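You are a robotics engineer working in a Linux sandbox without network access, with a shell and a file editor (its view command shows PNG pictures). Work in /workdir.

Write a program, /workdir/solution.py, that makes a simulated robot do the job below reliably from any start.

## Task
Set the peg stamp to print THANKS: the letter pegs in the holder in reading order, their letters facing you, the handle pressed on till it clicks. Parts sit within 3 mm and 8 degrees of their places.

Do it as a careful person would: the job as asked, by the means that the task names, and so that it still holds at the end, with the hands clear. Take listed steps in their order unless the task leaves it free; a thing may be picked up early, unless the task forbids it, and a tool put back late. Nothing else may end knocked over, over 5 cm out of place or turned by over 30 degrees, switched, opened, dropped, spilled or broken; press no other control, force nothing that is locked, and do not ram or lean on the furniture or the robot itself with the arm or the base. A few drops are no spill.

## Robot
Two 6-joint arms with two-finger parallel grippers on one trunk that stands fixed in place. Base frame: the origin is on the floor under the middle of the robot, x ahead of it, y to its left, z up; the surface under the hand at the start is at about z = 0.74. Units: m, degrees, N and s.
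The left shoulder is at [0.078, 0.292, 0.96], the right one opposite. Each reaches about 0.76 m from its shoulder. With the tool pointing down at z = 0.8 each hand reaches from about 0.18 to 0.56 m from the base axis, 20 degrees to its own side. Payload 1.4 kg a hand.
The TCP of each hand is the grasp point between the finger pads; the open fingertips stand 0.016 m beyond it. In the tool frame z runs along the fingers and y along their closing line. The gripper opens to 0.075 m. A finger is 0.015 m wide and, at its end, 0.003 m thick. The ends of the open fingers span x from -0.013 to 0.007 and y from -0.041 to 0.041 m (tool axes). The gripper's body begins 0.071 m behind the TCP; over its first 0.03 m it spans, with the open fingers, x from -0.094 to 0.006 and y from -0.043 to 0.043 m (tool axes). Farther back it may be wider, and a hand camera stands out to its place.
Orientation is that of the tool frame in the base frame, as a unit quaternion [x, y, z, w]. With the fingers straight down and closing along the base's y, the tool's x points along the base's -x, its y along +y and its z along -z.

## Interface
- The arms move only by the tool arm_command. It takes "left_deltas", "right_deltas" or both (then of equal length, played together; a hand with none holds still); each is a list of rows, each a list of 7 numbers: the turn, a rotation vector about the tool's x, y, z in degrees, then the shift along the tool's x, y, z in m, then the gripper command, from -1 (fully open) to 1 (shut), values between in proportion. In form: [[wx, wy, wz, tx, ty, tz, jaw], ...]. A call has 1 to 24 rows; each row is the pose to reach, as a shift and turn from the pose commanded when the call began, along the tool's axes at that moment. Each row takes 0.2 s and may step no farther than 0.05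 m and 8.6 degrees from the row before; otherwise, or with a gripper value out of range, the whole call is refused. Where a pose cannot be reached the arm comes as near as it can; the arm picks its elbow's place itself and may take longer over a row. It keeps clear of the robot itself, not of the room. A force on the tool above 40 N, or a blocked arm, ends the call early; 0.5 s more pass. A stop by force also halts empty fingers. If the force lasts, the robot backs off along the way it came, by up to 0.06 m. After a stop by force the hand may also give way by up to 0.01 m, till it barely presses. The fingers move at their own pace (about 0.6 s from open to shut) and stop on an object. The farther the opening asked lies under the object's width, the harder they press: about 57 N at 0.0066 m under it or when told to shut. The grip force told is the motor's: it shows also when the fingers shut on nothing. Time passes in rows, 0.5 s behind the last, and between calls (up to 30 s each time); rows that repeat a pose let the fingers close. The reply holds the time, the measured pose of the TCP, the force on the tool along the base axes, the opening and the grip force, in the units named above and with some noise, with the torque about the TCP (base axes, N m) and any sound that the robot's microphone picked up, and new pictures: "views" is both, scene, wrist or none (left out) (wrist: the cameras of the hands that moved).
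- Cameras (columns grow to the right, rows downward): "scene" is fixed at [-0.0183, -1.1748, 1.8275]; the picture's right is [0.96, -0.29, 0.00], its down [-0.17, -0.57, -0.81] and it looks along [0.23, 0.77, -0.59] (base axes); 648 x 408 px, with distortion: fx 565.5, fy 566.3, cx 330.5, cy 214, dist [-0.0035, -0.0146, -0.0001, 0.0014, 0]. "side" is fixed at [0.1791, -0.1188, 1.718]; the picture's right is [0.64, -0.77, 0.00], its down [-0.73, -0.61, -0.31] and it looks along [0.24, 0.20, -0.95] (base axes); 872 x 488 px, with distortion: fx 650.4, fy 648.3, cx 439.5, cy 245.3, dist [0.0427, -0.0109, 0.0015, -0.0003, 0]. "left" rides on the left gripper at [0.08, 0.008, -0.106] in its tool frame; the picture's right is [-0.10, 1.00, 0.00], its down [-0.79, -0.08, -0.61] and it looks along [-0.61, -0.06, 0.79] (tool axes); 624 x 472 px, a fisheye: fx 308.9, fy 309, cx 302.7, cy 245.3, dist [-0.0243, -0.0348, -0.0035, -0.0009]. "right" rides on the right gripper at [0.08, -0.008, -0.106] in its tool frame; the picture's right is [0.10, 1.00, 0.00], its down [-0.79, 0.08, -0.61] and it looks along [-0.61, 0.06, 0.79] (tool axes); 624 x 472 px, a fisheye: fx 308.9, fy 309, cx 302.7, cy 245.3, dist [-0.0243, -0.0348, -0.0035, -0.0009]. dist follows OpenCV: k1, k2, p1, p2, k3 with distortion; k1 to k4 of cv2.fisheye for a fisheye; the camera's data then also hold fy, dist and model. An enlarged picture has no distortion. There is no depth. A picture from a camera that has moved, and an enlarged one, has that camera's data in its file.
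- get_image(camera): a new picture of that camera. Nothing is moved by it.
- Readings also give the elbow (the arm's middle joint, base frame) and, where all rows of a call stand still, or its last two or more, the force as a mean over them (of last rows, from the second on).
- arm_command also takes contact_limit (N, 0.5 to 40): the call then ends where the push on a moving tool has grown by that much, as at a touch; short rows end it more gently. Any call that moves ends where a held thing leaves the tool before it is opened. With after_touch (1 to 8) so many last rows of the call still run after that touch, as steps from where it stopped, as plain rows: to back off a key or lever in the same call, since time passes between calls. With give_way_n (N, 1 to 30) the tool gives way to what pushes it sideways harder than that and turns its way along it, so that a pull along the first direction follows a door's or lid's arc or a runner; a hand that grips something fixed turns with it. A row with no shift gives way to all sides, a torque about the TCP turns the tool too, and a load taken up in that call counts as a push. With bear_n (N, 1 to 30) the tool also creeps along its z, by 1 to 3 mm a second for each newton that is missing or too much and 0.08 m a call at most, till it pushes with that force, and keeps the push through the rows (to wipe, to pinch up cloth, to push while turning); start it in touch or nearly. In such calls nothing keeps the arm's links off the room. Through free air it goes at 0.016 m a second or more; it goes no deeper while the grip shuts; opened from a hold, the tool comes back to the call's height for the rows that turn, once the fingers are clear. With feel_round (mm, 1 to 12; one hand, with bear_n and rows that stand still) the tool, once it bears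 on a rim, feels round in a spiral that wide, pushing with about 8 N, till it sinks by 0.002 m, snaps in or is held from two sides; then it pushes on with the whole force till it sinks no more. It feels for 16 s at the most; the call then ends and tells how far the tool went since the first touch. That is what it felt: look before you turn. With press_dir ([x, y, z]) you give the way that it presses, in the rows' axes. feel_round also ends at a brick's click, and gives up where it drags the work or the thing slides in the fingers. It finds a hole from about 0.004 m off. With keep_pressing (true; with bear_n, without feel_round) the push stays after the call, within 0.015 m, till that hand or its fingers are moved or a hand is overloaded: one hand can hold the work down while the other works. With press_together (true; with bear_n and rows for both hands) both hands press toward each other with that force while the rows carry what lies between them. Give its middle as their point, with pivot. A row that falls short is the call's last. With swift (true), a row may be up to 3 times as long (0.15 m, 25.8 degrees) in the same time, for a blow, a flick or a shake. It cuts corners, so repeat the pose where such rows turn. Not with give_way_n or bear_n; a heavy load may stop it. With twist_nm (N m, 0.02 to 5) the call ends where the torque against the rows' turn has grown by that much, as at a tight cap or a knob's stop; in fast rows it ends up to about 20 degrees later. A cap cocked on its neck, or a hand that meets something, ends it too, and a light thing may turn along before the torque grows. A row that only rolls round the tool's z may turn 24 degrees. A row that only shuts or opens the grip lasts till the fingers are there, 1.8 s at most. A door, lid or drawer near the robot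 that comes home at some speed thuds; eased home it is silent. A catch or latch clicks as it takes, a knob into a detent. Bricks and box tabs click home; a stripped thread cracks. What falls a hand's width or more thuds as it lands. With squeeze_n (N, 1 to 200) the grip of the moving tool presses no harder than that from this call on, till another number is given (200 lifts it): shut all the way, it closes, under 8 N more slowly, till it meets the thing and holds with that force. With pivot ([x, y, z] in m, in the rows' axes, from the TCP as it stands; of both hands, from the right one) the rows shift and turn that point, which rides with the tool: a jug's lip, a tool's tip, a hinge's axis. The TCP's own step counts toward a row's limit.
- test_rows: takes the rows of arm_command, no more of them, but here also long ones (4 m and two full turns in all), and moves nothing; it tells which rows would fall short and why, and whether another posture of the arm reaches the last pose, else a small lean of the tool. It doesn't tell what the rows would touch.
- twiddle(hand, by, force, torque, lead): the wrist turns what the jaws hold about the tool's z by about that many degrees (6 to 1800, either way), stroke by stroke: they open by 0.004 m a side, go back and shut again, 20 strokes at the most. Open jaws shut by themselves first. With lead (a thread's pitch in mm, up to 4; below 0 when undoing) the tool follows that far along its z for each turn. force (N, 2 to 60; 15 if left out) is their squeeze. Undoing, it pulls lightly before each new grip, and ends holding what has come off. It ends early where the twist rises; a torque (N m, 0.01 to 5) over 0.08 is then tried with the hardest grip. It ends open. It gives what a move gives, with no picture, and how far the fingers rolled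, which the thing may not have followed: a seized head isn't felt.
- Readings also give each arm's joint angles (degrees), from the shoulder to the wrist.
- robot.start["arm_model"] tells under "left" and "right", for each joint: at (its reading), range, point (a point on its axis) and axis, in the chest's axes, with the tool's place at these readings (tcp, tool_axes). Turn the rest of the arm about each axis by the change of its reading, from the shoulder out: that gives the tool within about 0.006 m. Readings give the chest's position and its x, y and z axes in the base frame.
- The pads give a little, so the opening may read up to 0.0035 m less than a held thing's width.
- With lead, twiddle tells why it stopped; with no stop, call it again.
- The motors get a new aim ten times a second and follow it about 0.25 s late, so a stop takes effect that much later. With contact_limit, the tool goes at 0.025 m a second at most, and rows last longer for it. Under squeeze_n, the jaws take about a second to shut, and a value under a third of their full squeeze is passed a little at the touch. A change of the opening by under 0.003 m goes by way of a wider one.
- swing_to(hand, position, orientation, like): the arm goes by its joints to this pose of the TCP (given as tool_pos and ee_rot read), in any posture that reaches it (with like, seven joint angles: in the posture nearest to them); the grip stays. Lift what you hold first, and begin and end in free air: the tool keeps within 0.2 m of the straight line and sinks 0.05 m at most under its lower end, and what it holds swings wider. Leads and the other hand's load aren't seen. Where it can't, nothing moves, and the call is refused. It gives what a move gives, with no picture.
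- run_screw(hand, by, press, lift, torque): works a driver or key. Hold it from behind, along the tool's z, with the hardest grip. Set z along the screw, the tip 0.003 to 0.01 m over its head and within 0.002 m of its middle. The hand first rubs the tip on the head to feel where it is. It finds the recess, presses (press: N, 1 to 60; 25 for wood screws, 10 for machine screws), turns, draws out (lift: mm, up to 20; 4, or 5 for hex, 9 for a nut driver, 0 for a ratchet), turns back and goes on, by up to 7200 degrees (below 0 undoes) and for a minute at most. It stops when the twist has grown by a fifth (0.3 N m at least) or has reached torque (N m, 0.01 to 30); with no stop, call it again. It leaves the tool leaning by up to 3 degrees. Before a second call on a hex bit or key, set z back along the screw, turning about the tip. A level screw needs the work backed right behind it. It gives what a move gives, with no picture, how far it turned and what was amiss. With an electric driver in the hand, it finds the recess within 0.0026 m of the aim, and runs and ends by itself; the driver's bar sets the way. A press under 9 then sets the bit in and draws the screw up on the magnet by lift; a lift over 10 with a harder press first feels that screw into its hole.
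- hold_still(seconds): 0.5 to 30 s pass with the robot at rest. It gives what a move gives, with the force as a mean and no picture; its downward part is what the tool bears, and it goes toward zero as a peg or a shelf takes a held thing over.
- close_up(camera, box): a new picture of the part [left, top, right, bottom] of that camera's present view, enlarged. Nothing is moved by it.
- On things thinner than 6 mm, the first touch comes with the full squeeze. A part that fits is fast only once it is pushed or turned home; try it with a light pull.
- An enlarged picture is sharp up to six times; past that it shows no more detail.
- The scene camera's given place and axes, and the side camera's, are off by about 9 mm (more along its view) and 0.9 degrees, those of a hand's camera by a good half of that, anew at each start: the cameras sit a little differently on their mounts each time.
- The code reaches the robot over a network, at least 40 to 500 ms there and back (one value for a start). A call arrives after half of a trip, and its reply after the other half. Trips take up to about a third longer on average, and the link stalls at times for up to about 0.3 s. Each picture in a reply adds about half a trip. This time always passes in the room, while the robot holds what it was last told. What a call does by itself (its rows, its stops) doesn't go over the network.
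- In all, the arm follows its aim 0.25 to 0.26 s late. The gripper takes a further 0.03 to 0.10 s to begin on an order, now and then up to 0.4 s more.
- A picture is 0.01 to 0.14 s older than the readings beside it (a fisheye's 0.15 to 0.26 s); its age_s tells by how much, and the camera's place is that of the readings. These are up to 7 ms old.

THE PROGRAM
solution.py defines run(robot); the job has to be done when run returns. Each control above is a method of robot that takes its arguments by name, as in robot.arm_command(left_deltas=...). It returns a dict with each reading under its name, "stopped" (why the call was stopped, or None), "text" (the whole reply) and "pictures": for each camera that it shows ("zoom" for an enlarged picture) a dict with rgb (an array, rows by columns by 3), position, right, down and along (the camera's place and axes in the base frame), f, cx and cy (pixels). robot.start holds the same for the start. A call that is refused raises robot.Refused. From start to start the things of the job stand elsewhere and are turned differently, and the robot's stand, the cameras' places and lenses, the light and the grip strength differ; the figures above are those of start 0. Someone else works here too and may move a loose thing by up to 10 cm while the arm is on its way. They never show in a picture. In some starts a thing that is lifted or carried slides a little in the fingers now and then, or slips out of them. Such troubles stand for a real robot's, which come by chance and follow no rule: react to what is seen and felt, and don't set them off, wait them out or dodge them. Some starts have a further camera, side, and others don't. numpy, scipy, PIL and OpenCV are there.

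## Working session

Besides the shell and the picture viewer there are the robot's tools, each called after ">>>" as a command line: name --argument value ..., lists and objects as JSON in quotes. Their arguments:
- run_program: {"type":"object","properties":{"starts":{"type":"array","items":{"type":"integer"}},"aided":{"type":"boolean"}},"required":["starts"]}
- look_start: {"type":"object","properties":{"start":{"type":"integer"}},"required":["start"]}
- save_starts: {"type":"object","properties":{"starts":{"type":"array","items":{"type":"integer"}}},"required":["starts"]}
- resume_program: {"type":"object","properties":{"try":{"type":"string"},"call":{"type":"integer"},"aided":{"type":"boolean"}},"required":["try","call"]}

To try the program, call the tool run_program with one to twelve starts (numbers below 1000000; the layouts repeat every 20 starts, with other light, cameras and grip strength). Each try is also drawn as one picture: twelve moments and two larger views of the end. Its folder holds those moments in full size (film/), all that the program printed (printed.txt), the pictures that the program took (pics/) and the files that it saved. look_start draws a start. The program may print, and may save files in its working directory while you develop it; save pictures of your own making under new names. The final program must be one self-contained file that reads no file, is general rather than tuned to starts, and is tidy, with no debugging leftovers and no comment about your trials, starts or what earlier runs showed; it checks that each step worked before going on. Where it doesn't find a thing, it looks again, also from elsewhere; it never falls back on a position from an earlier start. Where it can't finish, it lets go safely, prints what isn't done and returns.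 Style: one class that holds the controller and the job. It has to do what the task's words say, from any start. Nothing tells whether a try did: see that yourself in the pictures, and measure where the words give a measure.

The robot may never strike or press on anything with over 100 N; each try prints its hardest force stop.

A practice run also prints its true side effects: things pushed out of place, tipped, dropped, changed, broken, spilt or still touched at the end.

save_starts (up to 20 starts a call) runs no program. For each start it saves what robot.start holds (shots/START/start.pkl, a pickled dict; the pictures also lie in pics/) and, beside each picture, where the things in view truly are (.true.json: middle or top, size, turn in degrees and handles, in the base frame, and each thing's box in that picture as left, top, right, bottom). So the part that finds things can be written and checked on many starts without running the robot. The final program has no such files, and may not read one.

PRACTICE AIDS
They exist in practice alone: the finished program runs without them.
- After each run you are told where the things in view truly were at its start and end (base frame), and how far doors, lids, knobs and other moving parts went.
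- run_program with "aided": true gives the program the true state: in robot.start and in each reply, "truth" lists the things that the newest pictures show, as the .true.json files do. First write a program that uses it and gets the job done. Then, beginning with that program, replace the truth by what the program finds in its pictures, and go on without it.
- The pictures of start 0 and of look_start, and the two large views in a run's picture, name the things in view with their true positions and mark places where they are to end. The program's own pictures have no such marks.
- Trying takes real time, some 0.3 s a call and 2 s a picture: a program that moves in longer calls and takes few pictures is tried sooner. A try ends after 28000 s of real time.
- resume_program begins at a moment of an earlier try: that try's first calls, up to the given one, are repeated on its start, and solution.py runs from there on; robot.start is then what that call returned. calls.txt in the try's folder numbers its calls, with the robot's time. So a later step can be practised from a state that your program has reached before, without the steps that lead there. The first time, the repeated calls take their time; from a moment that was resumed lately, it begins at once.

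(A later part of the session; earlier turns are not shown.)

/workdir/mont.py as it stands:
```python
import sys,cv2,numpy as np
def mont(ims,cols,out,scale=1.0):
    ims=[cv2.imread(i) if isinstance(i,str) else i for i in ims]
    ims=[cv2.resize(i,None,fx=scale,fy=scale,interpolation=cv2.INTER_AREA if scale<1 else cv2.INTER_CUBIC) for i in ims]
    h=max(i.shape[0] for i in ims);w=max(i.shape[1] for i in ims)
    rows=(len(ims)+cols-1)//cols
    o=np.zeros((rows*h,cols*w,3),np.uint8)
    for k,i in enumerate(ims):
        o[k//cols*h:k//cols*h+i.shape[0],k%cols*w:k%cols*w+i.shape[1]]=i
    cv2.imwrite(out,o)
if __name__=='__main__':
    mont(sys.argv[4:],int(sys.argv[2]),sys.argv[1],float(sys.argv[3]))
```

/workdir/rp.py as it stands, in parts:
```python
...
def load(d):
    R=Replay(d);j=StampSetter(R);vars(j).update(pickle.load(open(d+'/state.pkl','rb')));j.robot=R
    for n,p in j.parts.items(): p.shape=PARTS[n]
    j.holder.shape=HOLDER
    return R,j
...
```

```bash
cd /workdir && cat p/d_robot.py
```

```text
# ---------------------------------------------------------------- the controller and the job

class Trouble(Exception):
    """A step did not work; the job looks again and tries it anew."""


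class StampSetter:
    """Drives both arms, keeps track of what lies where, and sets the stamp."""

    def __init__(self, robot):
        self.robot = robot
        self.arms = [self.make_arm(name) for name in SIDES]
        self.random = np.random.default_rng(0)
        self.holder = SimpleNamespace(shape=HOLDER, pose=None)
        self.boards = []
        self.parts = {name: SimpleNamespace(name=name, shape=shape, pose=None, seated=False, lost=True, failures=0)
                      for name, shape in PARTS.items()}
        self.room = [keep_out(shift(0, 0, TABLE), [[0, -1, -0.1], [1.2, 1, 0]]),
                     keep_out(np.eye(4), [[-0.3, -0.42, 0.84], [0.12, 0.42, 0.94]])]
        self.unseen = keep_out(shift(0, 0, TABLE), [[0, -1, 0], [1.2, 1, 0.11]])
        self.poster = keep_out(shift(0.5, 0, TABLE), [[0, -1, 0], [1, 1, 0.3]])
        self.clicked = False

    def make_arm(self, name):
        side, picture = SIDES[name], self.robot.get_image(camera=name)["pictures"][name]
        tool = self.tool_reading(self.robot.start, name)
        q = solve(side, tool)
        return SimpleNamespace(
            name=name, side=side, q=q, aim=q, lead=np.zeros(6), play=np.zeros(6), errors=ERROR_MEAN, trim=np.eye(4),
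            jaw=WIDEST, held=None,
            opening=self.robot.start[name + "_gripper_width"], mount=inverse(tool) @ self.camera_reading(picture),
            lens=self.lens_of(picture), white=None, sightings=[], finger_sightings=[])

    # ------------------------------------------------------------ readings

    @staticmethod
    def tool_reading(reply, name):
        pose = shift(reply[name + "_tool_pos"])
        pose[:3, :3] = Rotation.from_quat(reply[name + "_ee_rot"]).as_matrix()
        return pose

    @staticmethod
    def camera_reading(picture):
        pose = shift(picture["position"])
        pose[:3, :3] = Rotation.from_matrix(np.c_[picture["right"], picture["down"], picture["along"]]).as_matrix()
        return pose

    @staticmethod
    def lens_of(picture):
        return SimpleNamespace(f=picture["f"], fy=picture.get("fy", picture["f"]), cx=picture["cx"], cy=picture["cy"],
                               dist=picture.get("dist"), size=np.array(picture["rgb"].shape[1::-1]))

    def listen(self, reply):
        self.clicked |= any(sound in str(reply.get("heard")) for sound in ("snap", "click"))

    @staticmethod
    def note(arm, tool):
        """Takes a reading of the tool; each joint's play trails its last move."""
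        q = solve(arm.side, tool)
        arm.play, arm.q = np.clip(arm.play + q - arm.q, -JOINT_PLAY, JOINT_PLAY), q

    @staticmethod
    def frames(arm, q, errors=None):
        """The true frames of the links and the tool at these joint readings."""
        true = q + joint_errors(arm.side, q, arm.errors if errors is None else errors)
        return [arm.trim @ frame for frame in links(arm.side, true)]

    def tool(self, arm):
        return self.frames(arm, arm.q - arm.play)[-1]

    def camera(self, arm, q, errors=None):
        errors = arm.errors if errors is None else errors
        return self.frames(arm, q, errors)[-1] @ arm.mount @ screw(errors[12:])

    @staticmethod
    def joints_for(arm, tool):
        """The joint readings at which the tool truly has this pose, and their least margin to a limit."""
        true = solve(arm.side, inverse(arm.trim) @ tool)
        q = true - joint_errors(arm.side, true, arm.errors)
        return q, np.minimum(q - JOINT_LOW, JOINT_HIGH - q).min(-1)

    # ------------------------------------------------------------ room to move

    def other(self, arm):
        return self.arms[arm is self.arms[0]]

    def things(self, but=None):
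        """All that has been found and is not in a hand."""
        held = [arm.held for arm in self.arms]
        return [thing for thing in [self.holder, *self.boards, *self.parts.values()]
                if thing.pose is not None and not any(thing is other for other in [but, *held])]

    def balls(self, arm, q, opening):
        """Middles and radii of the balls that fill the hand and the forearm at these joint readings."""
        frames, hand = self.frames(arm, q), hand_balls(opening)
        middles = [place(frames[link], np.array([ball[:3]])) for link, *ball in ARM_BALLS]
        return np.concatenate([place(frames[-1], hand[:, :3]), *middles], -2), np.r_[hand[:, 3], [b[4] for b in ARM_BALLS]]

    def obstacles(self, but=None):
        """What to keep clear of; while a part is lost, that is all the space just above the table."""
        return [*self.things(but), *self.room, self.poster] + [self.unseen] * self.anything_lost()

    def anything_lost(self):
        return any(part.lost for part in self.parts.values())

    def bulk(self, arm):
        """An arm as obstacles for the other."""
        middles, radii = self.balls(arm, arm.q, WIDEST)
        cubes = [[middle - radius, middle + radius] for middle, radius in zip(middles, radii + 0.025) if radius > 0.05]
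        return [keep_out(np.eye(4), *cubes), keep_out(self.tool(arm), [[-0.11, -0.085, -0.11], [0.03, 0.085, 0.03]])]

    def gap(self, arm, q, obstacles):
        """The clearance of the arm, and of what it holds, at these joint readings."""
        gap = clearance(*self.balls(arm, q, arm.opening), obstacles)
        if arm.held:
            load = place(self.frames(arm, q)[-1] @ arm.held.in_hand, arm.held.shape.skin)
            gap = np.minimum(gap, clearance(load, 0, obstacles))
        return gap

    # ------------------------------------------------------------ moving

    def send(self, arm, aims, **options):
        """Commands the joint readings row by row; tells whether all rows ran."""
        for first in range(0, len(aims), 20):
            batch = aims[first:first + 20]
            steps = unscrew(inverse(links(arm.side, arm.aim)[-1]) @ links(arm.side, batch)[-1])
            rows = np.c_[steps[:, :3] / DEG, steps[:, 3:], np.full(len(steps), 1 - 2 * arm.jaw / WIDEST)]
            reply = self.robot.arm_command(**{arm.name + "_deltas": rows.tolist()}, **options)
            self.note(arm, self.tool_reading(reply, arm.name))
            self.listen(reply)
            arm.opening, arm.force = reply[arm.name + "_gripper_width"], np.array(reply[arm.name + "_contact_force"])
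            arm.aim = arm.q if reply["stopped"] else batch[-1]
            if arm.held and arm.opening < 4 * MM:
                self.lose(arm)
            if reply["stopped"]:
                return False
        return True

    def lose(self, arm):
        part, arm.held.pose, arm.held.lost, arm.held = arm.held, self.load_pose(arm), True, None
        raise Trouble(f"{part.name} has left the fingers")

    def follow(self, arm, path, pace=35 * MM, rest=2, touch=False, **options):
        """Moves through joint readings, at a pace per row, leading each joint by what its friction holds back.

        The commanded pose cannot be read; unless the move may touch something, where it ends tells about it.
        """
        tools = links(arm.side, path)[-1]
        way, angle = apart(tools[:-1], tools[1:])
        effort = np.r_[0, np.cumsum(np.maximum(way / pace, angle / min(7 * DEG, 6 * pace)) + 1e-9)]
        marks = np.linspace(0, effort[-1], int(effort[-1]) + 2)
        path, aims = np.stack([np.interp(marks, effort, column) for column in path.T], 1), []
        for before, q in zip(path, path[1:]):
            arm.lead = np.clip(arm.lead + 3 * (q - before), -JOINT_LAG, JOINT_LAG)
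            aims.append(q + arm.lead)
        arrived = self.send(arm, np.array(aims + aims[-1:] * rest), **options)
        if arrived and rest and not touch:
            arm.aim = arm.aim + np.clip(0.5 * (arm.q + arm.lead - arm.aim), -0.5 * DEG, 0.5 * DEG)
        return arrived

    def glide(self, arm, tool, pace=10 * MM, **options):
        """Moves the tool in a straight line; tells whether it went unhindered."""
        path, margin = self.joints_for(arm, between(self.tool(arm), tool))
        if margin[-1] < -4 * DEG:
            raise Trouble("a pose is out of reach")
        path += np.linspace(1, 0, len(path))[:, None] * (arm.q - path[0])
        return self.follow(arm, path, pace, **options)

    def settle(self, arm, tool, across, along):
        """Corrects the tool's pose until it is that near the wanted one, sideways and in height."""
        for _ in range(4):
            off = (self.tool(arm) - tool)[:3, 3]
            self.debug("   settle", np.r_[unscrew(self.tool(arm) @ inverse(tool))[:3], off])
            if norm(off[:2]) < across and abs(off[2]) < along and apart(self.tool(arm), tool)[1] < 1.2 * DEG:
                break
            self.glide(arm, tool)

    def route(self, arm, goal):
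        """Joint readings to pass on the way to the goal, clear of everything; None if there is no such way."""
        ends, obstacles = np.array([arm.q, goal]), self.obstacles() + self.bulk(self.other(arm))
        margins = np.minimum(self.gap(arm, ends, obstacles) - 2 * MM, 15 * MM)
        tools = self.frames(arm, ends)[-1]
        routes = [ends]
        for rise, back in ((0.03, 0), (0.06, 0), (0.1, 0.02), (0.14, 0.06)):
            tops, margin = self.joints_for(arm, shift(-back, 0, rise) @ tools)
            routes += [np.r_[ends[:1], tops[pick], ends[1:]] for pick in ([0], [1], [0, 1]) if margin[pick].min() > 0]
        hubs = shift(grid([0.28, 0.36], arm.side * np.array([0.1, 0.3]), [0.95, 1.02])) @ pointing(0, 15, 0)
        for hub, way in itertools.product(self.joints_for(arm, hubs)[0], routes[:7]):
            hub[5] = ends[:, 5].mean()
            routes.append(np.insert(way, (len(way) + 1) // 2, hub, 0))
        for way in routes:
            path = np.concatenate([np.linspace(a, b, 3 + int(np.abs(b - a).max() / (2.5 * DEG)))
                                   for a, b in zip(way, way[1:])])
            travelled = np.abs(path[:, None] - ends).max(-1)
            if (self.gap(arm, path, obstacles) > np.minimum((margins + 0.05 * travelled).min(-1), 15 * MM)).all():
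                return way
        return None

    def travel(self, arm, goal, rest=3):
        """Brings the joints to these readings, after the other arm has made room."""
        arm.trim = np.eye(4)
        if np.abs(goal - self.parking(arm)).max() > DEG:
            self.park(self.other(arm))
        way = self.route(arm, goal)
        if way is None:
            raise Trouble("no free way")
        for number, (a, b) in enumerate(zip(way, way[1:]), 2):
            pace = 25 * MM if arm.held else 35 * MM
            arrived = self.follow(arm, np.linspace(a, b, 60), pace, rest * (number == len(way)))
            if not arrived or np.abs(arm.q - b).max() > 6 * DEG:
                raise Trouble("the arm was stopped on its way")

    @staticmethod
    def parking(arm):
        return solve(arm.side, shift(0.25, 0.44 * arm.side, 0.99) @ pointing(25 * arm.side, 0, 0))

    def park(self, arm):
        if np.abs(arm.q - self.parking(arm)).max() > 3 * DEG:
            self.travel(arm, self.parking(arm), rest=0)

    def set_jaw(self, arm, opening):
        if abs(opening - arm.jaw) > MM:
            arm.jaw = opening
            self.send(arm, np.array([arm.aim] * 2))

    # ------------------------------------------------------------ looking

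    def look(self, arm, points=None):
        """A view from the hand's camera, enlarged on these points if there are any."""
        if points is None:
            picture = self.robot.get_image(camera=arm.name)["pictures"][arm.name]
        else:
            uv = project(arm.lens, place(inverse(self.camera(arm, arm.q)), points))
            half = np.clip(np.ptp(uv, axis=0) / 2, 40, arm.lens.size / 2)
            middle = np.clip((uv.min(0) + uv.max(0)) / 2, half, arm.lens.size - half)
            box = np.r_[middle - half, middle + half].round().astype(int).tolist()
            picture = self.robot.close_up(camera=arm.name, box=box)["pictures"]["zoom"]
        self.note(arm, self.camera_reading(picture) @ inverse(arm.mount))
        view = self.lens_of(picture)
        view.arm, view.q = arm, arm.q - arm.play
        view.image = cv2.GaussianBlur(picture["rgb"].astype(np.float32), (0, 0), 0.65) + 6
        view.screens = [SimpleNamespace(shape=gripper_shape(arm.opening), pose=None)]
        self.locate(view)
        if points is None:
            view.clear = clear_mask(view)
        if arm.white is None:
            rgb, shown = colours_at(view, grid(np.arange(0.3, 0.55, 0.01), np.arange(-0.15, 0.25, 0.01), [TABLE]))
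            arm.white = table_white(rgb[shown > 0.9])
        view.image /= arm.white
        return view

    def locate(self, view):
        """Gives a view the camera's true pose by the newest calibration."""
        view.pose = self.camera(view.arm, view.q)
        view.screens[0].pose = self.frames(view.arm, view.q)[-1]

    @staticmethod
    def around(thing, margin, pose=None):
        """Corners of a box around a thing."""
        corners = thing.shape.corners
        box = grid(*np.c_[corners.min(0) - margin, corners.max(0) + margin])
        return place(thing.pose if pose is None else pose, box)

    def viewpoints(self, arm, points, distances, asides=(0,)):
        """Joint readings, with room around, at which the camera sees these points from above, clear of the fingers."""
        target = points.mean(0)
        heading = np.arctan2(target[1] - 0.3 * arm.side, target[0] - 0.06) / DEG
        yaw, pitch, roll, distance, aside = grid(heading + np.arange(-60, 61, 30), [0, 15, 30, 45],
                                                 np.arange(-150, 181, 30), distances, asides).T
        sight = unit(np.c_[np.full(len(aside), -0.3), aside, np.ones(len(aside))])
        mount = arm.mount @ screw(arm.errors[12:])
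        tools = shift(target) @ pointing(yaw, pitch, roll) @ shift(-mount[:3, 3] - distance[:, None] * sight)
        q, margin = self.joints_for(arm, tools)
        keep = (margin > 4 * DEG) & ((tools[:, 2, :3] * sight).sum(1) < -0.55)
        q, local = q[keep], place(inverse(tools[keep]), points)
        ahead = place(inverse(mount), local)
        covered = blocked(gripper_shape(WIDEST).planes, mount[:3, 3], local.reshape(-1, 3)).reshape(local.shape[:2])
        q = q[(framed(arm.lens, ahead, project(arm.lens, ahead)) & ~covered).all(1)]
        return q[self.gap(arm, q, self.obstacles()) > 22 * MM]

    def pin_down(self, shape, pose, views, things, doubt, plain=0.87, **options):
        """The best fit from the expected pose and, unless that is plainly right, from searches around it."""
        best = fit(shape, pose, views, things, doubt, **options)
        for _ in range(3):
            if best.score < plain:
                start = hunt(shape, pose, views, things, doubt, self.random)
                best = max(best, fit(shape, start, views, things, doubt, pose, **options), key=lambda found: found.score)
        return best

    # ------------------------------------------------------------ calibrating

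    def calibrate(self):
        """Fits the arms' errors and the holder's pose to all that the cameras have seen of it and the fingers."""
        def holder_at(x):
            return shift(x[0], x[1], TABLE) @ turn(2, x[2])

        def misses(x):
            rows = [[x[2] / (8 * DEG)]]
            for arm, errors in zip(self.arms, x[3:].reshape(2, -1)):
                rows.append((errors - ERROR_MEAN) / ERROR_SPREAD)
                if arm.sightings:
                    q, seen, weight = map(np.array, zip(*arm.sightings))
                    miss = unscrew(inverse(self.camera(arm, q, errors) @ seen) @ holder_at(x))
                    rows.append((weight @ miss[..., None]).ravel())
                if arm.finger_sightings:
                    seen, weight = map(np.array, zip(*arm.finger_sightings))
                    rows.append((weight @ unscrew(inverse(arm.mount @ screw(errors[12:]) @ seen))[..., None]).ravel())
            return np.concatenate(rows)

        start = np.r_[unscrew(self.holder.pose)[[3, 4, 2]], self.arms[0].errors, self.arms[1].errors]
        scale = np.r_[0.01, 0.01, DEG, ERROR_SPREAD, ERROR_SPREAD]
        x = least_squares(misses, start, loss="soft_l1", x_scale=scale, ftol=1e-4, max_nfev=25).x
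        self.holder.pose = holder_at(x)
        self.arms[0].errors, self.arms[1].errors = x[3:].reshape(2, -1)

    @staticmethod
    def weight_of(covariance):
        return np.linalg.inv(np.linalg.cholesky(covariance))

    def sight_fingers(self, view):
        """Notes where the fingers stand in a fisheye picture."""
        arm = view.arm
        alone = SimpleNamespace(**{**vars(view), "screens": []})
        gripper = view.screens[0]
        found = fit(gripper.shape, gripper.pose, [alone], [], spread(0.7, 10), slack=EXACT,
                    reaches=(10, 7, 4, 2.5, 2, 2))
        if found.score > 0.5:
            arm.finger_sightings.append((inverse(view.pose) @ found.pose, self.weight_of(found.doubt + spread(1.5, 0.3))))

    def sight_holder(self, view, pose, doubt):
        """Fits the holder in a close view and notes the result for the calibration; None if it does not fit."""
        things = self.things(but=self.holder) + [part for part in [view.arm.held] if part]
        found = self.pin_down(HOLDER, pose, [view], things, doubt, slack=EXACT)
        if found.score < 0.74:
            return None
        view.arm.sightings.append((view.q, inverse(view.pose) @ found.pose, self.weight_of(found.doubt + spread(0.25, 0.6))))
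        return found.pose

    def survey_step(self, arm, q):
        """Looks from there at the table, the fingers and the holder, and calibrates."""
        self.travel(arm, q)
        view = self.look(arm)
        self.sight_fingers(view)
        guesses = [] if self.holder.pose is None else [self.holder.pose]
        if len(arm.sightings) < 4:
            guesses += [shift(0, 0, -18 * MM) @ pose for pose in
                        patches([view], "holder", 18 * MM, 36 * MM, 168 * MM, np.arange(-28, 29, 4) * DEG, 2)]
        for guess in guesses:
            depth = spread_along(guess, guess[:3, 3] - view.pose[:3, 3], 22 / (1 + len(arm.sightings)))
            found = self.pin_down(HOLDER, guess, [view], [], spread(3, 8) + depth)
            if found.score > 0.62 and found.coloured > 0.42:
                pose = self.sight_holder(self.look(arm, self.around(self.holder, 6 * MM, found.pose)), found.pose, spread(2, 5))
                if self.holder.pose is None:
                    self.holder.pose = pose
                break
        if self.holder.pose is not None:
            self.calibrate()
        return view

    def survey(self):
        """Finds the holder and calibrates each arm on it, and finds all else in the views taken on the way."""
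        views = []
        for arm in self.arms:
            self.set_jaw(arm, WIDEST)
            for x, y, pitch in ((0.33, 0.08, 10), (0.38, 0, 20), (0.3, 0.18, 10), (0.26, 0.03, 0), (0.35, 0.12, 30)):
                if not arm.sightings:
                    overview = shift(x, y * arm.side, 0.93) @ pointing(0, pitch, 0)
                    views.append(self.survey_step(arm, self.joints_for(arm, overview)[0]))
            if not arm.sightings:
                raise Trouble("the holder is not to be seen")
            self.poster = self.poster_at(self.holder.pose @ shift(0.14, 0, 0), 20 * DEG)
            visited = [arm.q]
            while len(arm.sightings) < 8 and len(visited) < 13:
                choices = self.viewpoints(arm, self.around(self.holder, 0), [0.25, 0.32], [-0.4, 0, 0.4])
                novelty = norm((choices[:, None] - visited) * [3, 1, 1, 1.5, 2, 0.7]).min(1)
                visited.append(choices[np.argmax(novelty)])
                views.append(self.survey_step(arm, visited[-1]))
        for view in views:
            self.locate(view)
        self.find_poster(views)
        self.map_table(views)
        self.take_stock(views)

    @staticmethod
    def poster_at(foot, lean):
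        """The leaflet that stands behind the work, from the middle of its lower edge and its lean backwards."""
        return keep_out(foot @ turn(1, lean), [[0, -0.7, -0.05], [0.2, 0.7, 0.32]])
```

```bash
cd /workdir && cat p/e_find.py p/f_plan.py
```

```text
    # ------------------------------------------------------------ finding things

    def find_poster(self, views):
        """Finds the leaflet as the plane on which its print looks alike from everywhere."""
        sheet = grid([0], np.arange(-0.19, 0.19, 0.012), np.arange(0.015, 0.15, 0.012))
        views = best_views(views, place(self.poster.pose, sheet), 8)
        best = np.array([0.19, 0, 30 * DEG])
        for span, counts in (([0.08, 9 * DEG, 7 * DEG], (21, 9, 4)), ([0.008, 2 * DEG, 4 * DEG], (7, 5, 7))):
            tried = best + grid(*[np.linspace(-s, s, count) for s, count in zip(span, counts)])
            feet = self.holder.pose @ shift(tried[:, 0], 0, 0) @ turn(2, tried[:, 1])
            alike = agreement(views, place(feet @ turn(1, tried[:, 2]), sheet))
            best, foot = tried[alike.argmax()], feet[alike.argmax()]
        if alike.max() > 0.3:
            self.poster = self.poster_at(foot @ shift(-3 * MM, 0, 0), best[2])

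    def find_boards(self, views):
        """Finds the racks and the handle's rest; those that the views do not show stay where they were."""
        self.boards = [board for board in self.boards if presence(views, board.shape, board.pose, 1) > 0.4]
        for pose in patches(views, "brown", 19 * MM, 50 * MM, 168 * MM, np.arange(0, 180, 6) * DEG, 4):
            if all(norm(board.pose[:2, 3] - pose[:2, 3]) > 35 * MM for board in self.boards):
                pose = shift(0, 0, -19 * MM) @ pose
                near = best_views(views, place(pose, BOARDS[0].corners), 5)
                doubt = spread([0.5, 0.5, 5], [6, 10, 1.5])
                fits = [self.pin_down(shape, pose, near, self.things(), doubt, 0.6, reaches=(10, 6, 3, 2, 2))
                        for shape in BOARDS]
                k = int(fits[1].score > fits[0].score)
                if fits[k].score > 0.4 and self.before_poster(pose):
                    self.boards.append(SimpleNamespace(shape=BOARDS[k], pose=fits[k].pose))

    def before_poster(self, pose):
        return (inverse(self.poster.pose) @ pose)[..., 0, 3] < 10 * MM

    def gather(self, shape, spot, views):
        """The pose near a spot that best puts the shape's spots on their colours and its halo beside them."""
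        turns = screw(np.c_[Rotation.random(1200, self.random).as_rotvec(), np.zeros((1200, 3))])
        poses = spot @ turns @ shift(-shape.sign.at)
        for scale in (1, 1, 0.7, 0.45, 0.3, 0):
            sunk = np.maximum(TABLE - 3 * MM - place(poses, shape.skin)[..., 2].min(-1), 0)
            beside = vote(views, shape.sign.colour, place(poses, shape.sign.halo)).mean(-1)
            merit = presence(views, shape, poses) - 0.8 * beside - sunk / 0.04
            best = poses[np.argsort(-merit)[:20]]
            steps = self.random.multivariate_normal(np.zeros(6), spread(10, 4), (15, 20))
            poses = (best @ shift(shape.sign.at) @ screw(scale * steps) @ shift(-shape.sign.at)).reshape(-1, 4, 4)
            poses[:20] = best
        return merit.max(), best[0], views

    def find_part(self, part, views):
        """The pose of a peg or the handle by these fisheye views, or None."""
        shape, sign, things = part.shape, part.shape.sign, self.things(but=part)
        spots = [spot for height in sign.heights for spot in patches(views, sign.colour, height, sign.size, sign.size, [0], 3)]
        spots = [spot for spot in spots if self.before_poster(spot) and vote(views, sign.colour, spot[:3, 3]) > 0.25]
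        fits = []
        for enough in (1, 0.72, 0.65):
            if all(found.score < enough for found in fits):
                guesses = [self.gather(shape, spot, best_views(views, spot[None, :3, 3], 6)) for spot in spots]
                for merit, pose, near in sorted(guesses, key=lambda guess: -guess[0])[:3]:
                    for start in self.variants(part, pose):
                        if merit > 0.12 and all(found.score < 0.82 for found in fits):
                            fits.append(fit(shape, start, near[:5], things, spread(12, 5), reaches=(5, 3, 2, 2, 1.5)))
        best = max(fits, key=lambda found: found.score + 0.5 * found.coloured, default=None)
        if best is None or best.score < 0.5 or best.coloured < 0.25:
            return None
        flat = resting(shape, best.pose)
        return best.pose if flat is None else flat

    @staticmethod
    def variants(part, pose):
        """Poses from which to fit a part whose rough pose is known: a peg also stood up, and spun."""
        if part.name == "handle":
            return [pose]
        standing = shift(*pose[:2, 3], TABLE + 23.6 * MM)
        return [start @ turn(2, spin * DEG) for start in (pose, standing) for spin in (0, 30, 60)]

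    def take_stock(self, views):
        """Finds the lost parts, and the boards, in these fisheye views."""
        for part in reversed(self.parts.values()):
            pose = self.find_part(part, views) if part.lost else None
            if pose is not None:
                part.pose, part.lost, part.seated = pose, False, False
                self.debug("found", part.name, pose[:3, 3], pose[2, 2])
        self.find_boards(views)

    def search(self):
        """Looks for the lost parts from several sides: where they last were, then all over the table."""
        places = [part.pose[:2, 3] for part in self.parts.values() if part.lost and part.pose is not None]
        places += list(place(self.holder.pose, grid([0.1, -0.1], [0.22, 0, -0.22], [0]))[:, :2])
        views = []
        for x, y in places:
            points, eyes = np.array([[x, y, TABLE]]) + grid([-0.03, 0.03], [-0.03, 0.03], [0]), []
            for _ in range(3):
                arm = self.face(points, [0.26, 0.32, 0.38], eyes)
                if arm:
                    views.append(self.look(arm))
                    eyes.append(views[-1].pose[:3, 3])
            self.take_stock(views)
            if not self.anything_lost():
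                return
        for part in self.parts.values():
            if part.lost:
                part.pose, part.lost, part.seated = None, False, False

    # ------------------------------------------------------------ planning

    def map_table(self, views):
        """Marks, every centimetre, where the table around the holder is plain and well within its edges."""
        points = place(self.holder.pose, grid(np.arange(-30, 31), np.arange(-30, 31), [0]) * 0.01)
        plain = (vote(views, "table", points) > 0.4).reshape(61, 61)
        self.plain = ndimage.binary_erosion(ndimage.binary_closing(plain, iterations=3), iterations=2)

    def stops(self, part, count):
        """Poses in which a part can be put down in front of the holder, with room around it."""
        shape, draws = part.shape, 20 * count
        rests = np.array(shape.rests + shape.rests[:1] * 3)[self.random.integers(len(shape.rests) + 3, size=draws)]
        tips = unit(np.cross(rests + [1e-6, 0, 0], UP)) * np.arccos(rests[:, 2:])
        x, y, yaw = self.random.uniform([-0.19, -0.24, -np.pi], [0, 0.24, np.pi], (draws, 3)).T
        poses = shift(x, y, 0) @ turn(2, yaw) @ screw(np.c_[tips, 0 * tips])
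        skin = place(poses, shape.skin)
        cells = np.clip(np.round(skin[..., :2] / 0.01).astype(int) + 30, 0, 60)
        keep = self.plain[cells[..., 0], cells[..., 1]].all(1) & (skin[..., 0].min(1) > -0.195)
        poses = self.holder.pose @ shift(0, 0, -skin[keep, :, 2].min(1)) @ poses[keep]
        return poses[clearance(place(poses, shape.skin), 0, self.things(but=part)) > 18 * MM][:count]

    @staticmethod
    def backed_off(tools, way=45 * MM):
        """Poses of the tool moved upwards, at a right angle to its closing line."""
        closing = tools[..., :3, 1]
        return shift(way * unit(UP - closing * closing[..., 2:])) @ tools

    def costs(self, arm, part, poses, grasps):
        """How awkward it is to hold the part at each pose by each grasp; infinite where that cannot be done."""
        tools = poses[:, None] @ np.array([grasp.pose for grasp in grasps])
        q, margin = self.joints_for(arm, np.array([tools, self.backed_off(tools)]))
        margin, gap, obstacles = margin.min(0), np.zeros(tools.shape[:2]), self.obstacles(but=part)
        possible = (margin > 2 * DEG) & (tools[..., 2, 2] < -0.2) & (np.abs(tools[..., 2, 1]) < 0.45)
        for opening in {grasp.opening for grasp in grasps}:
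            some = possible & [grasp.opening == opening for grasp in grasps]
            gap[some] = clearance(*self.balls(arm, q[:, some], opening), obstacles, 10 * MM).min(0)
        cost = 3 * (1 - gap / (10 * MM)) ** 3 + 2 * np.maximum(1 - margin / (14 * DEG), 0) ** 2 + 1 + tools[..., 2, 2]
        return np.where(gap > MM, cost + [grasp.cost for grasp in grasps], np.inf)

    def seats(self, part, rise):
        """The part's poses in its place, raised by that much."""
        return self.holder.pose @ shift(0, 0, rise) @ part.shape.seats

    def plan(self, part, aside=False):
        """The arm and grasp with which the easiest chain of moves to the part's place begins.

        The part keeps the poses at which that move may end, each with the cost of the rest of the chain.
        With aside, the part is first put down somewhere else.
        """
        grasps, seats = part.shape.grasps, self.seats(part, part.shape.release)
        for count, enough in ((12, 5), (150, 16), (400, 99)):
            poses = np.r_[seats, self.stops(part, count)]
            costs = np.concatenate([self.costs(arm, part, np.r_[part.pose[None], poses], grasps) for arm in self.arms], 1)
            values = np.where(np.arange(len(poses)) < len(seats), 0, np.inf)
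            for _ in range(3):
                onward = (costs[1:] + values[:, None]).min(0)
                values = np.minimum(values, (costs[1:] + onward).min(1) + 4)
            values[:len(seats)] += 999 * aside
            totals = costs[0] + (costs[1:] + values[:, None]).min(0)
            if totals.min() < enough:
                part.stops, part.values = poses, np.minimum(values, 500)
                best = int(totals.argmin())
                return self.arms[best // len(grasps)], grasps[best % len(grasps)]
        return None, None
```

```bash
cd /workdir && cat p/g_handle.py p/h_job.py; cat dev.py e7.py ed.py sm.py rp.py
```

```text
    # ------------------------------------------------------------ measuring a part

    def face(self, points, distances, earlier, part=None):
        """Brings a camera obliquely before these points, or a corner of this part, away from earlier places.

        Gives the arm that went, or None if neither can.
        """
        middle, choices = points.mean(0), []
        for arm in self.arms:
            q = self.viewpoints(arm, points, distances, [-0.3, 0, 0.3])
            eyes = self.camera(arm, q)[:, :3, 3]
            sights = unit(eyes - middle)
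            cost = 0.3 * norm(q - arm.q) + 5 * norm(eyes - middle) + 4 * np.abs(sights[:, 2] - 0.76)
            cost += sum(5 * np.maximum(0.7 - norm(sights - unit(eye - middle)), 0) for eye in earlier)
            if part:
                cost -= 2 * np.abs(sights @ part.pose[:3, :2]).min(1)
            for k in np.argsort(cost)[:25]:
                eye = SimpleNamespace(pose=shift(eyes[k]), screens=[])
                covered = hidden(eye, place(part.pose, part.shape.skin), self.things(but=part)).mean() if part else 0
                choices.append((cost[k] + 6 * covered, arm, q[k]))
        if not choices:
            return None
        _, arm, q = min(choices, key=lambda choice: choice[0])
        self.set_jaw(arm, WIDEST)
        self.travel(arm, q)
        return arm

    def notice_changes(self, view):
        """Marks the loose parts that a fisheye view should show and does not."""
        for part in self.parts.values():
            if part.pose is not None and part is not view.arm.held and not part.seated:
                spots = place(part.pose, np.concatenate([spots for _, spots in part.shape.spots]))
                shown = colours_at(view, spots)[1] * ~hidden(view, spots, self.things(but=part))
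                part.lost |= shown.mean() > 0.85 and presence([view], part.shape, part.pose) < 0.1

    def inspect(self, part):
        """Measures a loose part closely, and reads which way a peg's letters face."""
        shape, things, views = part.shape, self.things(but=part), []
        for _ in range(4):
            arm = self.face(self.around(part, 6 * MM), [0.2, 0.25, 0.31], [view.pose[:3, 3] for view in views], part)
            if arm is None:
                break
            self.notice_changes(self.look(arm))
            if self.anything_lost():
                raise Trouble("something is no longer where it was")
            views.append(self.look(arm, self.around(part, 14 * MM)))
            best = None
            for start in self.variants(part, part.pose):
                if best is None or best.score < 0.87:
                    found = self.pin_down(shape, start, views[-2:], things, spread(8, 5), slack=spread(0.4, 1.2))
                    best = found if best is None or found.score > best.score else best
            if best.score < 0.7:
                continue
            part.pose = best.pose
            if part.name in WORD:
                evidence = letter_evidence(part.name, best.pose, views[-2:], things)
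                part.pose = best.pose @ PEG_TURNS[evidence.argmax()]
                self.debug("letters", part.name, best.score, evidence)
                if np.diff(np.sort(evidence))[-1] < 0.5:
                    continue
            flat = resting(shape, part.pose)
            if flat is not None:
                part.pose = flat
            if flat is not None or len(views) > 1:
                return
        part.lost = True
        raise Trouble(f"{part.name} could not be measured")

    def sight_load(self, arm):
        """Measures how the held part sits in the fingers."""
        part, things = arm.held, self.things()
        view = self.look(arm, self.around(part, 10 * MM, self.load_pose(arm)))
        for doubt in (spread(4, 2.5), spread(12, 6), spread(25, 8)):
            found = self.pin_down(part.shape, self.load_pose(arm), [view], things, doubt, 0.8, slack=EXACT)
            self.debug("load", found, unscrew(inverse(self.load_pose(arm)) @ found.pose))
            if found.score > 0.62:
                part.in_hand = inverse(self.tool(arm)) @ found.pose
                return True
        return False

    def load_pose(self, arm):
        return self.tool(arm) @ arm.held.in_hand

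    # ------------------------------------------------------------ picking up and putting down

    def pick(self, arm, part, grasp):
        """Takes the part by this grasp, looking at it again on the way down, and lifts it if it has to travel."""
        self.set_jaw(arm, grasp.opening)
        self.travel(arm, self.joints_for(arm, self.backed_off(part.pose @ grasp.pose))[0])
        for way in (18 * MM, 0):
            view = self.look(arm, self.around(part, 8 * MM))
            found = self.pin_down(part.shape, part.pose, [view], self.things(but=part), spread(2.5, 2.5), 0.8, slack=EXACT)
            self.debug("pregrasp", found, unscrew(inverse(part.pose) @ found.pose))
            if found.score < 0.6:
                raise Trouble(f"{part.name} is not as it was")
            part.pose = found.pose
            if not self.glide(arm, self.backed_off(part.pose @ grasp.pose, way), 5 * MM):
                raise Trouble(f"the fingers met something on their way to {part.name}")
        self.settle(arm, part.pose @ grasp.pose, 1.5 * MM, 1.5 * MM)
        self.set_jaw(arm, 0)
        self.debug("grip", arm.opening)
        if not -5 * MM < arm.opening - grasp.width < 3 * MM:
            self.set_jaw(arm, grasp.opening)
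            raise Trouble(f"the fingers did not close well on {part.name}")
        arm.held, arm.grasp, part.in_hand = part, grasp, inverse(self.tool(arm)) @ part.pose
        if not self.started(part, part.pose):
            self.glide(arm, shift(0, 0, 30 * MM) @ self.tool(arm))

    def let_go(self, arm):
        """Stops pressing, opens the fingers and draws them clear."""
        self.send(arm, np.array([arm.q] * 2))
        arm.held.pose, arm.held, arm.lead = self.load_pose(arm), None, np.zeros(6)
        self.set_jaw(arm, arm.grasp.opening)
        self.glide(arm, self.backed_off(self.tool(arm)))

    def deliver(self, arm):
        """Carries the held part to its place, or to where it can be grasped anew."""
        part = arm.held
        if self.started(part, self.load_pose(arm)):
            return self.push_home(arm)
        self.sight_load(arm)
        grasp = SimpleNamespace(pose=inverse(part.in_hand), opening=arm.grasp.opening, cost=0)
        costs = self.costs(arm, part, part.stops, [grasp])[:, 0] + part.values
        best = int(costs.argmin())
        self.debug("deliver", part.name, best, costs[best], part.stops[best][:3, 3])
        if np.isinf(costs[best]):
            raise Trouble(f"there is no place for {part.name}")
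        part.values[best] += 3
        if best < len(part.shape.seats):
            self.insert(arm, best)
        else:
            self.put_down(arm, part.stops[best])

    def put_down(self, arm, pose):
        part = arm.held
        self.travel(arm, self.joints_for(arm, shift(0, 0, 25 * MM) @ pose @ inverse(part.in_hand))[0])
        self.sight_load(arm)
        self.glide(arm, shift(0, 0, 7 * MM) @ pose @ inverse(part.in_hand), 5 * MM)
        self.glide(arm, shift(0, 0, -2 * MM) @ pose @ inverse(part.in_hand), 3 * MM, touch=True)
        self.debug("put down", unscrew(inverse(pose) @ self.load_pose(arm)), arm.force)
        self.let_go(arm)

    # ------------------------------------------------------------ setting the stamp

    def take_bearings(self, arm):
        """Trims the arm's reckoning, for as long as it stays here, so that the holder lies where the camera sees it."""
        view = self.look(arm, self.around(self.holder, 0))
        things = self.things(but=self.holder)
        if arm.held:
            things.append(SimpleNamespace(shape=arm.held.shape, pose=self.load_pose(arm)))
        found = self.pin_down(HOLDER, self.holder.pose, [view], things, spread(1, 2), 0.8, slack=EXACT)
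        self.debug("holder", found, unscrew(inverse(self.holder.pose) @ found.pose))
        if found.score > 0.6:
            arm.trim = self.holder.pose @ inverse(found.pose) @ arm.trim

    def offset(self, part, pose):
        """The screw from the part's place to this pose."""
        return min(unscrew(inverse(self.seats(part, 0)) @ pose), key=lambda step: norm(step[:3]))

    def started(self, part, pose):
        """Whether the part at this pose has entered its place, the right way round."""
        step = self.offset(part, pose)
        return norm(step[:3]) < 6 * DEG and norm(step[3:5]) < 4 * MM and step[5] < part.shape.entered

    def insert(self, arm, seat):
        """Steers the held part into its place by sight."""
        part, shape = arm.held, arm.held.shape

        def tool_at(rise):
            return self.seats(part, rise)[seat] @ inverse(part.in_hand)

        self.clicked = False
        self.travel(arm, self.joints_for(arm, tool_at(shape.hover))[0])
        self.sight_load(arm)
        self.take_bearings(arm)
        self.settle(arm, tool_at(shape.hover), 2 * MM, 6 * MM)
        for _ in range(3):
            self.glide(arm, tool_at(shape.mouth), 5 * MM)
            self.sight_load(arm)
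            self.take_bearings(arm)
            self.settle(arm, tool_at(shape.mouth), 0.9 * MM, 2.5 * MM)
            for deeper in (0, 3 * MM, 3 * MM):
                self.glide(arm, tool_at(shape.release - deeper), 1.5 * MM, touch=True)
                self.debug("down", self.offset(part, self.load_pose(arm)), arm.force)
                if self.started(part, self.load_pose(arm)):
                    return self.push_home(arm)
        self.glide(arm, tool_at(shape.hover), 5 * MM)
        raise Trouble(f"{part.name} does not go in")

    def push_home(self, arm):
        """Lets a peg slide down, or presses the handle till it clicks; then lets go and checks by sight."""
        part = arm.held
        for _ in range(12):
            if part.name in WORD or self.clicked or arm.force[2] > 28:
                break
            tools = shift(0, 0, -np.array([1.5, 3, 4.5, 6, 6]) * MM) @ links(arm.side, arm.aim)[-1]
            if not self.send(arm, solve(arm.side, tools)):
                break
            self.debug("press", self.offset(part, self.load_pose(arm)), arm.force, self.clicked)
        self.let_go(arm)
        self.set_jaw(arm, WIDEST)
        self.take_bearings(arm)
        self.check_seat(part, self.look(arm, self.around(part, 12 * MM)))
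        if not part.seated:
            raise Trouble(f"{part.name} is not home")

    def check_seat(self, part, view):
        """Notes whether a close view shows the part all the way down in its place."""
        seat = part.pose @ inverse(screw(self.offset(part, part.pose)))
        fits = [fit(part.shape, shift(0, 0, rise * MM) @ seat, [view], self.things(but=part), spread(2, [0.8, 0.8, 8]),
                    slack=EXACT, reaches=(3, 2, 1.5, 1, 0.7)) for rise in (0, 4, 8, 13)]
        found = max(fits, key=lambda found: found.score)
        down = found.score > 0.55 and self.started(part, found.pose) and self.offset(part, found.pose)[5] < 2 * MM
        part.seated = down and (part.name in WORD or self.clicked)
        part.pose = seat if down else found.pose
        self.debug("seat", part.name, part.seated, found, unscrew(inverse(seat) @ found.pose))

    # ------------------------------------------------------------ the job

    def in_the_way(self, part):
        """The loose part, if any, that lies over this one's place."""
        way = np.concatenate([place(self.seats(part, rise)[0], part.shape.skin) for rise in (0, 20 * MM, 40 * MM)])
        return next((other for other in self.loose(but=part) if clearance(way, 0, [other]) < 8 * MM), None)

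    def loose(self, but):
        return [part for part in self.parts.values() if part is not but and part.pose is not None and not part.seated]

    def fetch(self, part):
        """Picks up the part, or first a loose one that keeps it from its place."""
        other = self.in_the_way(part)
        if other is None:
            self.inspect(part)
            arm, grasp = self.plan(part)
            if arm:
                self.debug("plan", part.name, arm.name, unscrew(grasp.pose))
                return self.pick(arm, part, grasp)
            ends = np.r_[part.pose[None, :3, 3], self.seats(part, 0)[:, :3, 3]]
            other = min(self.loose(but=part), key=lambda other: clearance(ends, 0, [other], 1.0), default=None)
        if other:
            self.inspect(other)
            arm, grasp = self.plan(other, aside=True)
            if arm:
                return self.pick(arm, other, grasp)
        raise Trouble(f"there is no way to move {part.name}")

    def step(self, part):
        """Does what comes next for the part that is due."""
        holding = [arm for arm in self.arms if arm.held]
        part.lost |= part.pose is None
        if holding:
            self.deliver(holding[0])
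        elif self.anything_lost():
            self.search()
            if part.pose is None:
                raise Trouble(f"{part.name} is nowhere to be seen")
        else:
            self.fetch(part)

    def back_off(self):
        """Raises any hand that is down among the things."""
        for arm in self.arms:
            if self.gap(arm, arm.q, self.obstacles()) < 10 * MM and self.tool(arm)[2, 3] < TABLE + 0.13:
                self.glide(arm, self.backed_off(self.tool(arm)))

    def run(self):
        self.survey()
        self.debug("surveyed")
        for _ in range(60):
            part = next((part for part in self.parts.values() if not part.seated), None)
            if part is None or part.failures > 5:
                break
            try:
                self.step(part)
            except Trouble as trouble:
                self.debug(f"TROUBLE {trouble}")
                part.failures += 1
                self.back_off()
        for arm in self.arms:
            self.park(arm)

# ---------------- dev harness
import pickle, time, sys, traceback
np.set_printoptions(precision=2,suppress=True,linewidth=200)
class Recorder:
    def __init__(s,robot):
        s.robot=robot;s.start=robot.start;s.Refused=robot.Refused;s.log=[('start',{},s.strip(robot.start))];s.truth={};s.take(robot.start)
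    def take(s,r):
        s.newest=r.get('truth') or getattr(s,'newest',[])
        s.clock=r.get('clock',getattr(s,'clock',0))
    def strip(s,r): return {**r,'pictures':{k:{a:b for a,b in v.items() if a!='rgb'} for k,v in r.get('pictures',{}).items()}}
    def __getattr__(s,n):
        def f(**k):
            r=getattr(s.robot,n)(**k);s.log.append((n,k,s.strip(r)));s.take(r)
            if r.get('stopped'): print('STOP',len(s.log)-1,r['stopped'][:110],file=open('debug.txt','a'))
            return r
        return f
    def save(s): pickle.dump(s.log,open('log.pkl','wb'))
def fmt(a):
    if isinstance(a,SimpleNamespace): return 'score %.2f col %.2f seen %d sd %s'%(a.score,a.coloured,a.seen,fmt(np.sqrt(np.diag(a.doubt))))
    if isinstance(a,np.ndarray) and a.shape==(6,): return '[%.1f %.1f %.1f|%.1f %.1f %.1f]'%tuple(a/([DEG]*3+[MM]*3))
    if isinstance(a,float): return '%.4g'%a
    return str(a)
def debug(self,*a):
    with open('debug.txt','a') as f: print(len(self.robot.log)-1,*map(fmt,a),file=f)
StampSetter.debug=debug
def dump(j,name):
    keep=j.robot;j.robot=None;pickle.dump({k:v for k,v in vars(j).items() if not callable(v)},open(name,'wb'));j.robot=keep
def run(robot):
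    r=Recorder(robot);j=StampSetter(r);t=time.process_time();_s=j.survey
    def survey(): _s();dump(j,'state.pkl');print('cpu',round(time.process_time()-t))
    j.survey=survey
    try: j.run()
    except Exception: traceback.print_exc(file=sys.stdout)
    finally:
        r.save();sys.stdout=sys.__stdout__ if 0 else sys.stdout
def sub(f,a,b):
    s=open('/workdir/p/'+f).read();assert s.count(a)==1,(f,a,s.count(a));open('/workdir/p/'+f,'w').write(s.replace(a,b))
import sys,re,glob,pickle
# short summary of runs
for d in sorted(sum([glob.glob(f'/workdir/runs/{a}*') for a in sys.argv[1:]],[]),key=lambda d:(d.split('_')[0],int(d.split('start')[-1]))):
    L=open(d+'/debug.txt').read().split('\n');out=[];downs=0
    for l in L:
        w=l.split()
        if not w: continue
        if w[0]=='STOP': out.append('STOP%s(%s)'%(w[1],' '.join(w[7:13])))
        elif w[1]=='TROUBLE': out.append('!%s(%s)'%(w[0],' '.join(w[2:])))
        elif w[1]=='down': downs+=1
        elif w[1]=='seat': out.append(w[2][:2]+('' if w[3]=='True' else '?')+('x%d'%downs if downs>1 else ''));downs=0
        elif w[1]=='put': out.append('put')
        elif w[1]=='found' and int(w[0])>90: out.append('found:'+w[2])
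    P=open(d+'/printed.txt').read().strip().split('\n')
    print(d.split('/')[-1],L[-2].split()[0],' '.join(out),'|',P[-1][:100] if len(P)>1 else '')
import glob,os,pickle,json,time,sys
SRC=''.join(open(f).read() for f in sorted(glob.glob('/workdir/p/[a-z]_*.py')))
open('/workdir/v/_src.py','w').write(SRC)
exec(compile(SRC,'/workdir/v/_src.py','exec'))
from mont import mont
np.set_printoptions(precision=2,suppress=True,linewidth=200)
class Done(BaseException): pass
class Replay:
    class Refused(Exception): pass
    def __init__(s,d,check=True):
        s.d=d;s.log=pickle.load(open(d+'/log.pkl','rb'));s.i=0;s.check=check
        s.files={};fs=sorted(glob.glob(d+'/pics/*.png'),key=lambda f:int(os.path.basename(f).split('_')[0]));fs=[f for f in fs if not os.path.basename(f).startswith('000')]
        for i,(n,k,r) in enumerate(s.log[1:],1):
            for cam in r.get('pictures',{}): s.files[i]=fs.pop(0) if fs else None
        s.start=s.log[0][2]
    def reply(s,i):
        r=dict(s.log[i][2]);r['pictures']={c:{**p,'rgb':cv2.imread(s.files[i])[...,::-1].copy()} for c,p in r['pictures'].items()};return r
    def __getattr__(s,n):
        def f(**k):
            s.i+=1
            if s.i>=len(s.log): raise Done('end of log')
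            if s.log[s.i][0]!=n: raise Done(f'diverged at {s.i}: {n} vs {s.log[s.i][0]}')
            return s.reply(s.i)
        return f
def view_of(j,R,i,arm,q,opening=WIDEST):
    """Rebuild the view of call i."""
    class One:
        def get_image(s,**k): return R.reply(i)
        close_up=get_image
    keep=j.robot;j.robot=One();arm.opening=opening;zoom=R.log[i][0]=='close_up'
    v=j.look(arm,np.array([[.4,0,.75]]) if zoom else None);j.robot=keep
    if q is not None: v.q=q;j.locate(v)
    v.call=i
    return v
def show(v,things=(),k=1,cols=((255,0,255),(0,255,0),(0,255,255)),occ=()):
    im=np.clip(v.image[...,::-1]*215,0,255).astype(np.uint8).copy()
    if k!=1: im=cv2.resize(im,None,fx=k,fy=k,interpolation=cv2.INTER_CUBIC)
    for n,(shape,pose) in enumerate(things):
        P=outline(shape,pose,v,list(occ))[0]
        for u in project(v,place(inverse(v.pose)@pose,P)):
            cv2.circle(im,tuple((((u+.5)*k-.5)*16).astype(int)),10,cols[n%len(cols)],-1,cv2.LINE_AA,4)
    return im
def truths(R,upto=None):
    out={}
    for n,k,r in R.log[:upto]:
        for t in r.get('truth') or []:
            if 'size' in t: out[t['name'],tuple(np.round(t['centre'],2))]=t
    return list(out.values())
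def restore(d):
    R=Replay(d);j=StampSetter(R);c=pickle.load(open(d+'/cal.pkl','rb'));j.holder.pose=c['holder'];arms={a.name:a for a in j.arms}
    for a,(e,w,s,f) in zip(j.arms,c['arms']): a.errors,a.white,a.sightings,a.finger_sightings=e,w,s,f
    views=[view_of(j,R,i,arms[n],q) for i,n,q,z in c['V'] if not z]
    j.poster=j.poster_at(j.holder.pose@shift(.14,0,0),20*DEG)
    return R,j,views,c
def load(d):
    R=Replay(d);j=StampSetter(R);vars(j).update(pickle.load(open(d+'/state.pkl','rb')));j.robot=R
    for n,p in j.parts.items(): p.shape=PARTS[n]
    j.holder.shape=HOLDER
    return R,j
def fmt(a):
    if isinstance(a,SimpleNamespace): return 'score %.2f col %.2f seen %d sd %s'%(a.score,a.coloured,a.seen,fmt(np.sqrt(np.diag(a.doubt))))
    if isinstance(a,np.ndarray) and a.shape==(6,): return '[%.1f %.1f %.1f|%.1f %.1f %.1f]'%tuple(a/([DEG]*3+[MM]*3))
    if isinstance(a,float): return '%.4g'%a
    return str(a)
StampSetter.debug=lambda self,*a:print(*map(fmt,a))
def seen_at(j,R,i):
    arm=j.arms[R.log[i][1]['camera']=='right'];op=[r[arm.name+'_gripper_width'] for n,k,r in R.log[:i] if arm.name+'_gripper_width' in r][-1]
    return view_of(j,R,i,arm,None,op)
```

```bash
cd /workdir && cat > t21.py <<'E'
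from rp import *
for s in (5,8,9,12,18):
    d=f'runs/014_start{s}'
    L=pickle.load(open(d+'/log.pkl','rb'))
    print('=====',s,len(L))
    for i in range(len(L)-2,len(L)):
        n,k,r=L[i]
        if n=='arm_command':
            name='left' if 'left_deltas' in k else 'right'
            rows=np.array(k[name+'_deltas'])
            print(i,name,len(rows),rows[-1],r['stopped'],np.array(r[name+'_joint angles']),r[name+'_tool_pos'],r[name+'_contact_force'])
            print('    ',[l for l in r['text'].split('\n') if not l.startswith(('left_','right_','chest','clock'))])
        else: print(i,n)
E
python t21.py
```

```text
===== 5 313
311 left 4 [ 0.44  0.04  0.23  0.   -0.   -0.   -1.  ] None [-22.5 -19.9   0.  141.3  44.3  65.9   6.1] [0.2569, 0.3034, 0.904] [1.1, -0.1, -0.2]
     ["left hand out of reach, approached as far as the arm can: row 2 (row 2: the arm would meet the robot's body; short by 0.003 m and 0.0 degrees)", "left joints allow a turn about the tool's z of: [0.0, -120.0]"]
312 left 4 [ 0.44 -0.05  0.28  0.   -0.   -0.   -1.  ] None [-22.5 -20.2   0.  141.3  44.5  65.9   6.1] [0.2567, 0.3033, 0.9046] [0.7, 1.1, -0.1]
     ["left joints allow a turn about the tool's z of: [0.0, -120.0]"]
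===== 8 346
344 right 20 [  28.72    4.83 -134.63    0.18    0.44    0.16   -0.21] None [ 68.8  52.1   0.   70.9  70.7 108.5 -40.9] [0.2724, 0.0267, 0.8304] [2.2, 6.1, -1.6]
     ["right joints allow a turn about the tool's z of: [160.0, -20.0]"]
345 right 5 [  4.55   1.46 -12.74  -0.06   0.04  -0.    -0.21] None [ 71.6  53.4   0.   70.3  70.4 109.  -41.6] [0.2588, 0.0376, 0.8242] [-0.4, -5.3, 0.0]
     ["right hand out of reach, approached as far as the arm can: row 1 (row 1: the arm would meet the robot's body; short by 0.014 m and 3.0 degrees)", "right joints allow a turn about the tool's z of: [160.0, 0.0]"]
===== 9 135
133 right 7 [-2.46  0.09  0.44 -0.01  0.02 -0.07  0.25] None [ 66.6  26.8   0.   93.6  67.4  79.2 -92.8] [0.2102, 0.0164, 0.8802] [-0.1, 1.1, -0.5]
     ["right joints allow a turn about the tool's z of: [220.0, -20.0]"]
134 right 2 [ 0.  0.  0.  0.  0.  0. -1.] None [ 66.5  26.7   0.   93.1  67.8  79.2 -92.7] [0.2106, 0.0167, 0.8824] [0.3, 0.7, -0.4]
     ["right joints allow a turn about the tool's z of: [220.0, -20.0]"]
===== 12 211
209 left 10 [ 7.05 -8.21 68.62 -0.03  0.01  0.01  0.25] None [ 12.6 -22.8   0.  139.6  54.3 106.9  23.7] [0.2236, 0.2959, 0.9047] [-0.1, 0.5, -0.3]
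     ["left hand out of reach, approached as far as the arm can: row 1 (row 1: the arm would meet the robot's body; short by 0.002 m and 7.0 degrees)", "left joints allow a turn about the tool's z of: [0.0, -100.0]"]
210 left 2 [ 0.  0.  0.  0.  0.  0. -1.] None [ 12.5 -23.    0.  139.6  54.3 106.6  23.6] [0.2233, 0.2955, 0.9049] [1.7, -0.6, 0.1]
     ["left joints allow a turn about the tool's z of: [0.0, -100.0]"]
===== 18 35
33 left 20 [-27.04  -0.05 137.02   0.04  -0.09  -0.01  -1.  ] None [ 41.4  57.7   0.   32.7  81.7  96.8 -72.8] [0.4816, 0.0106, 0.9254] [2.8, -3.8, 0.1]
     ["left joints allow a turn about the tool's z of: [40.0, -10.0]"]
34 left 5 [-1.52  1.58 13.74 -0.02  0.01 -0.01 -1.  ] None [ 44.1  60.8   0.   24.5  86.   99.1 -83.9] [0.4816, -0.0124, 0.9392] [2.9, -3.0, 1.9]
     ["left joints allow a turn about the tool's z of: [30.0, 0.0]"]
```

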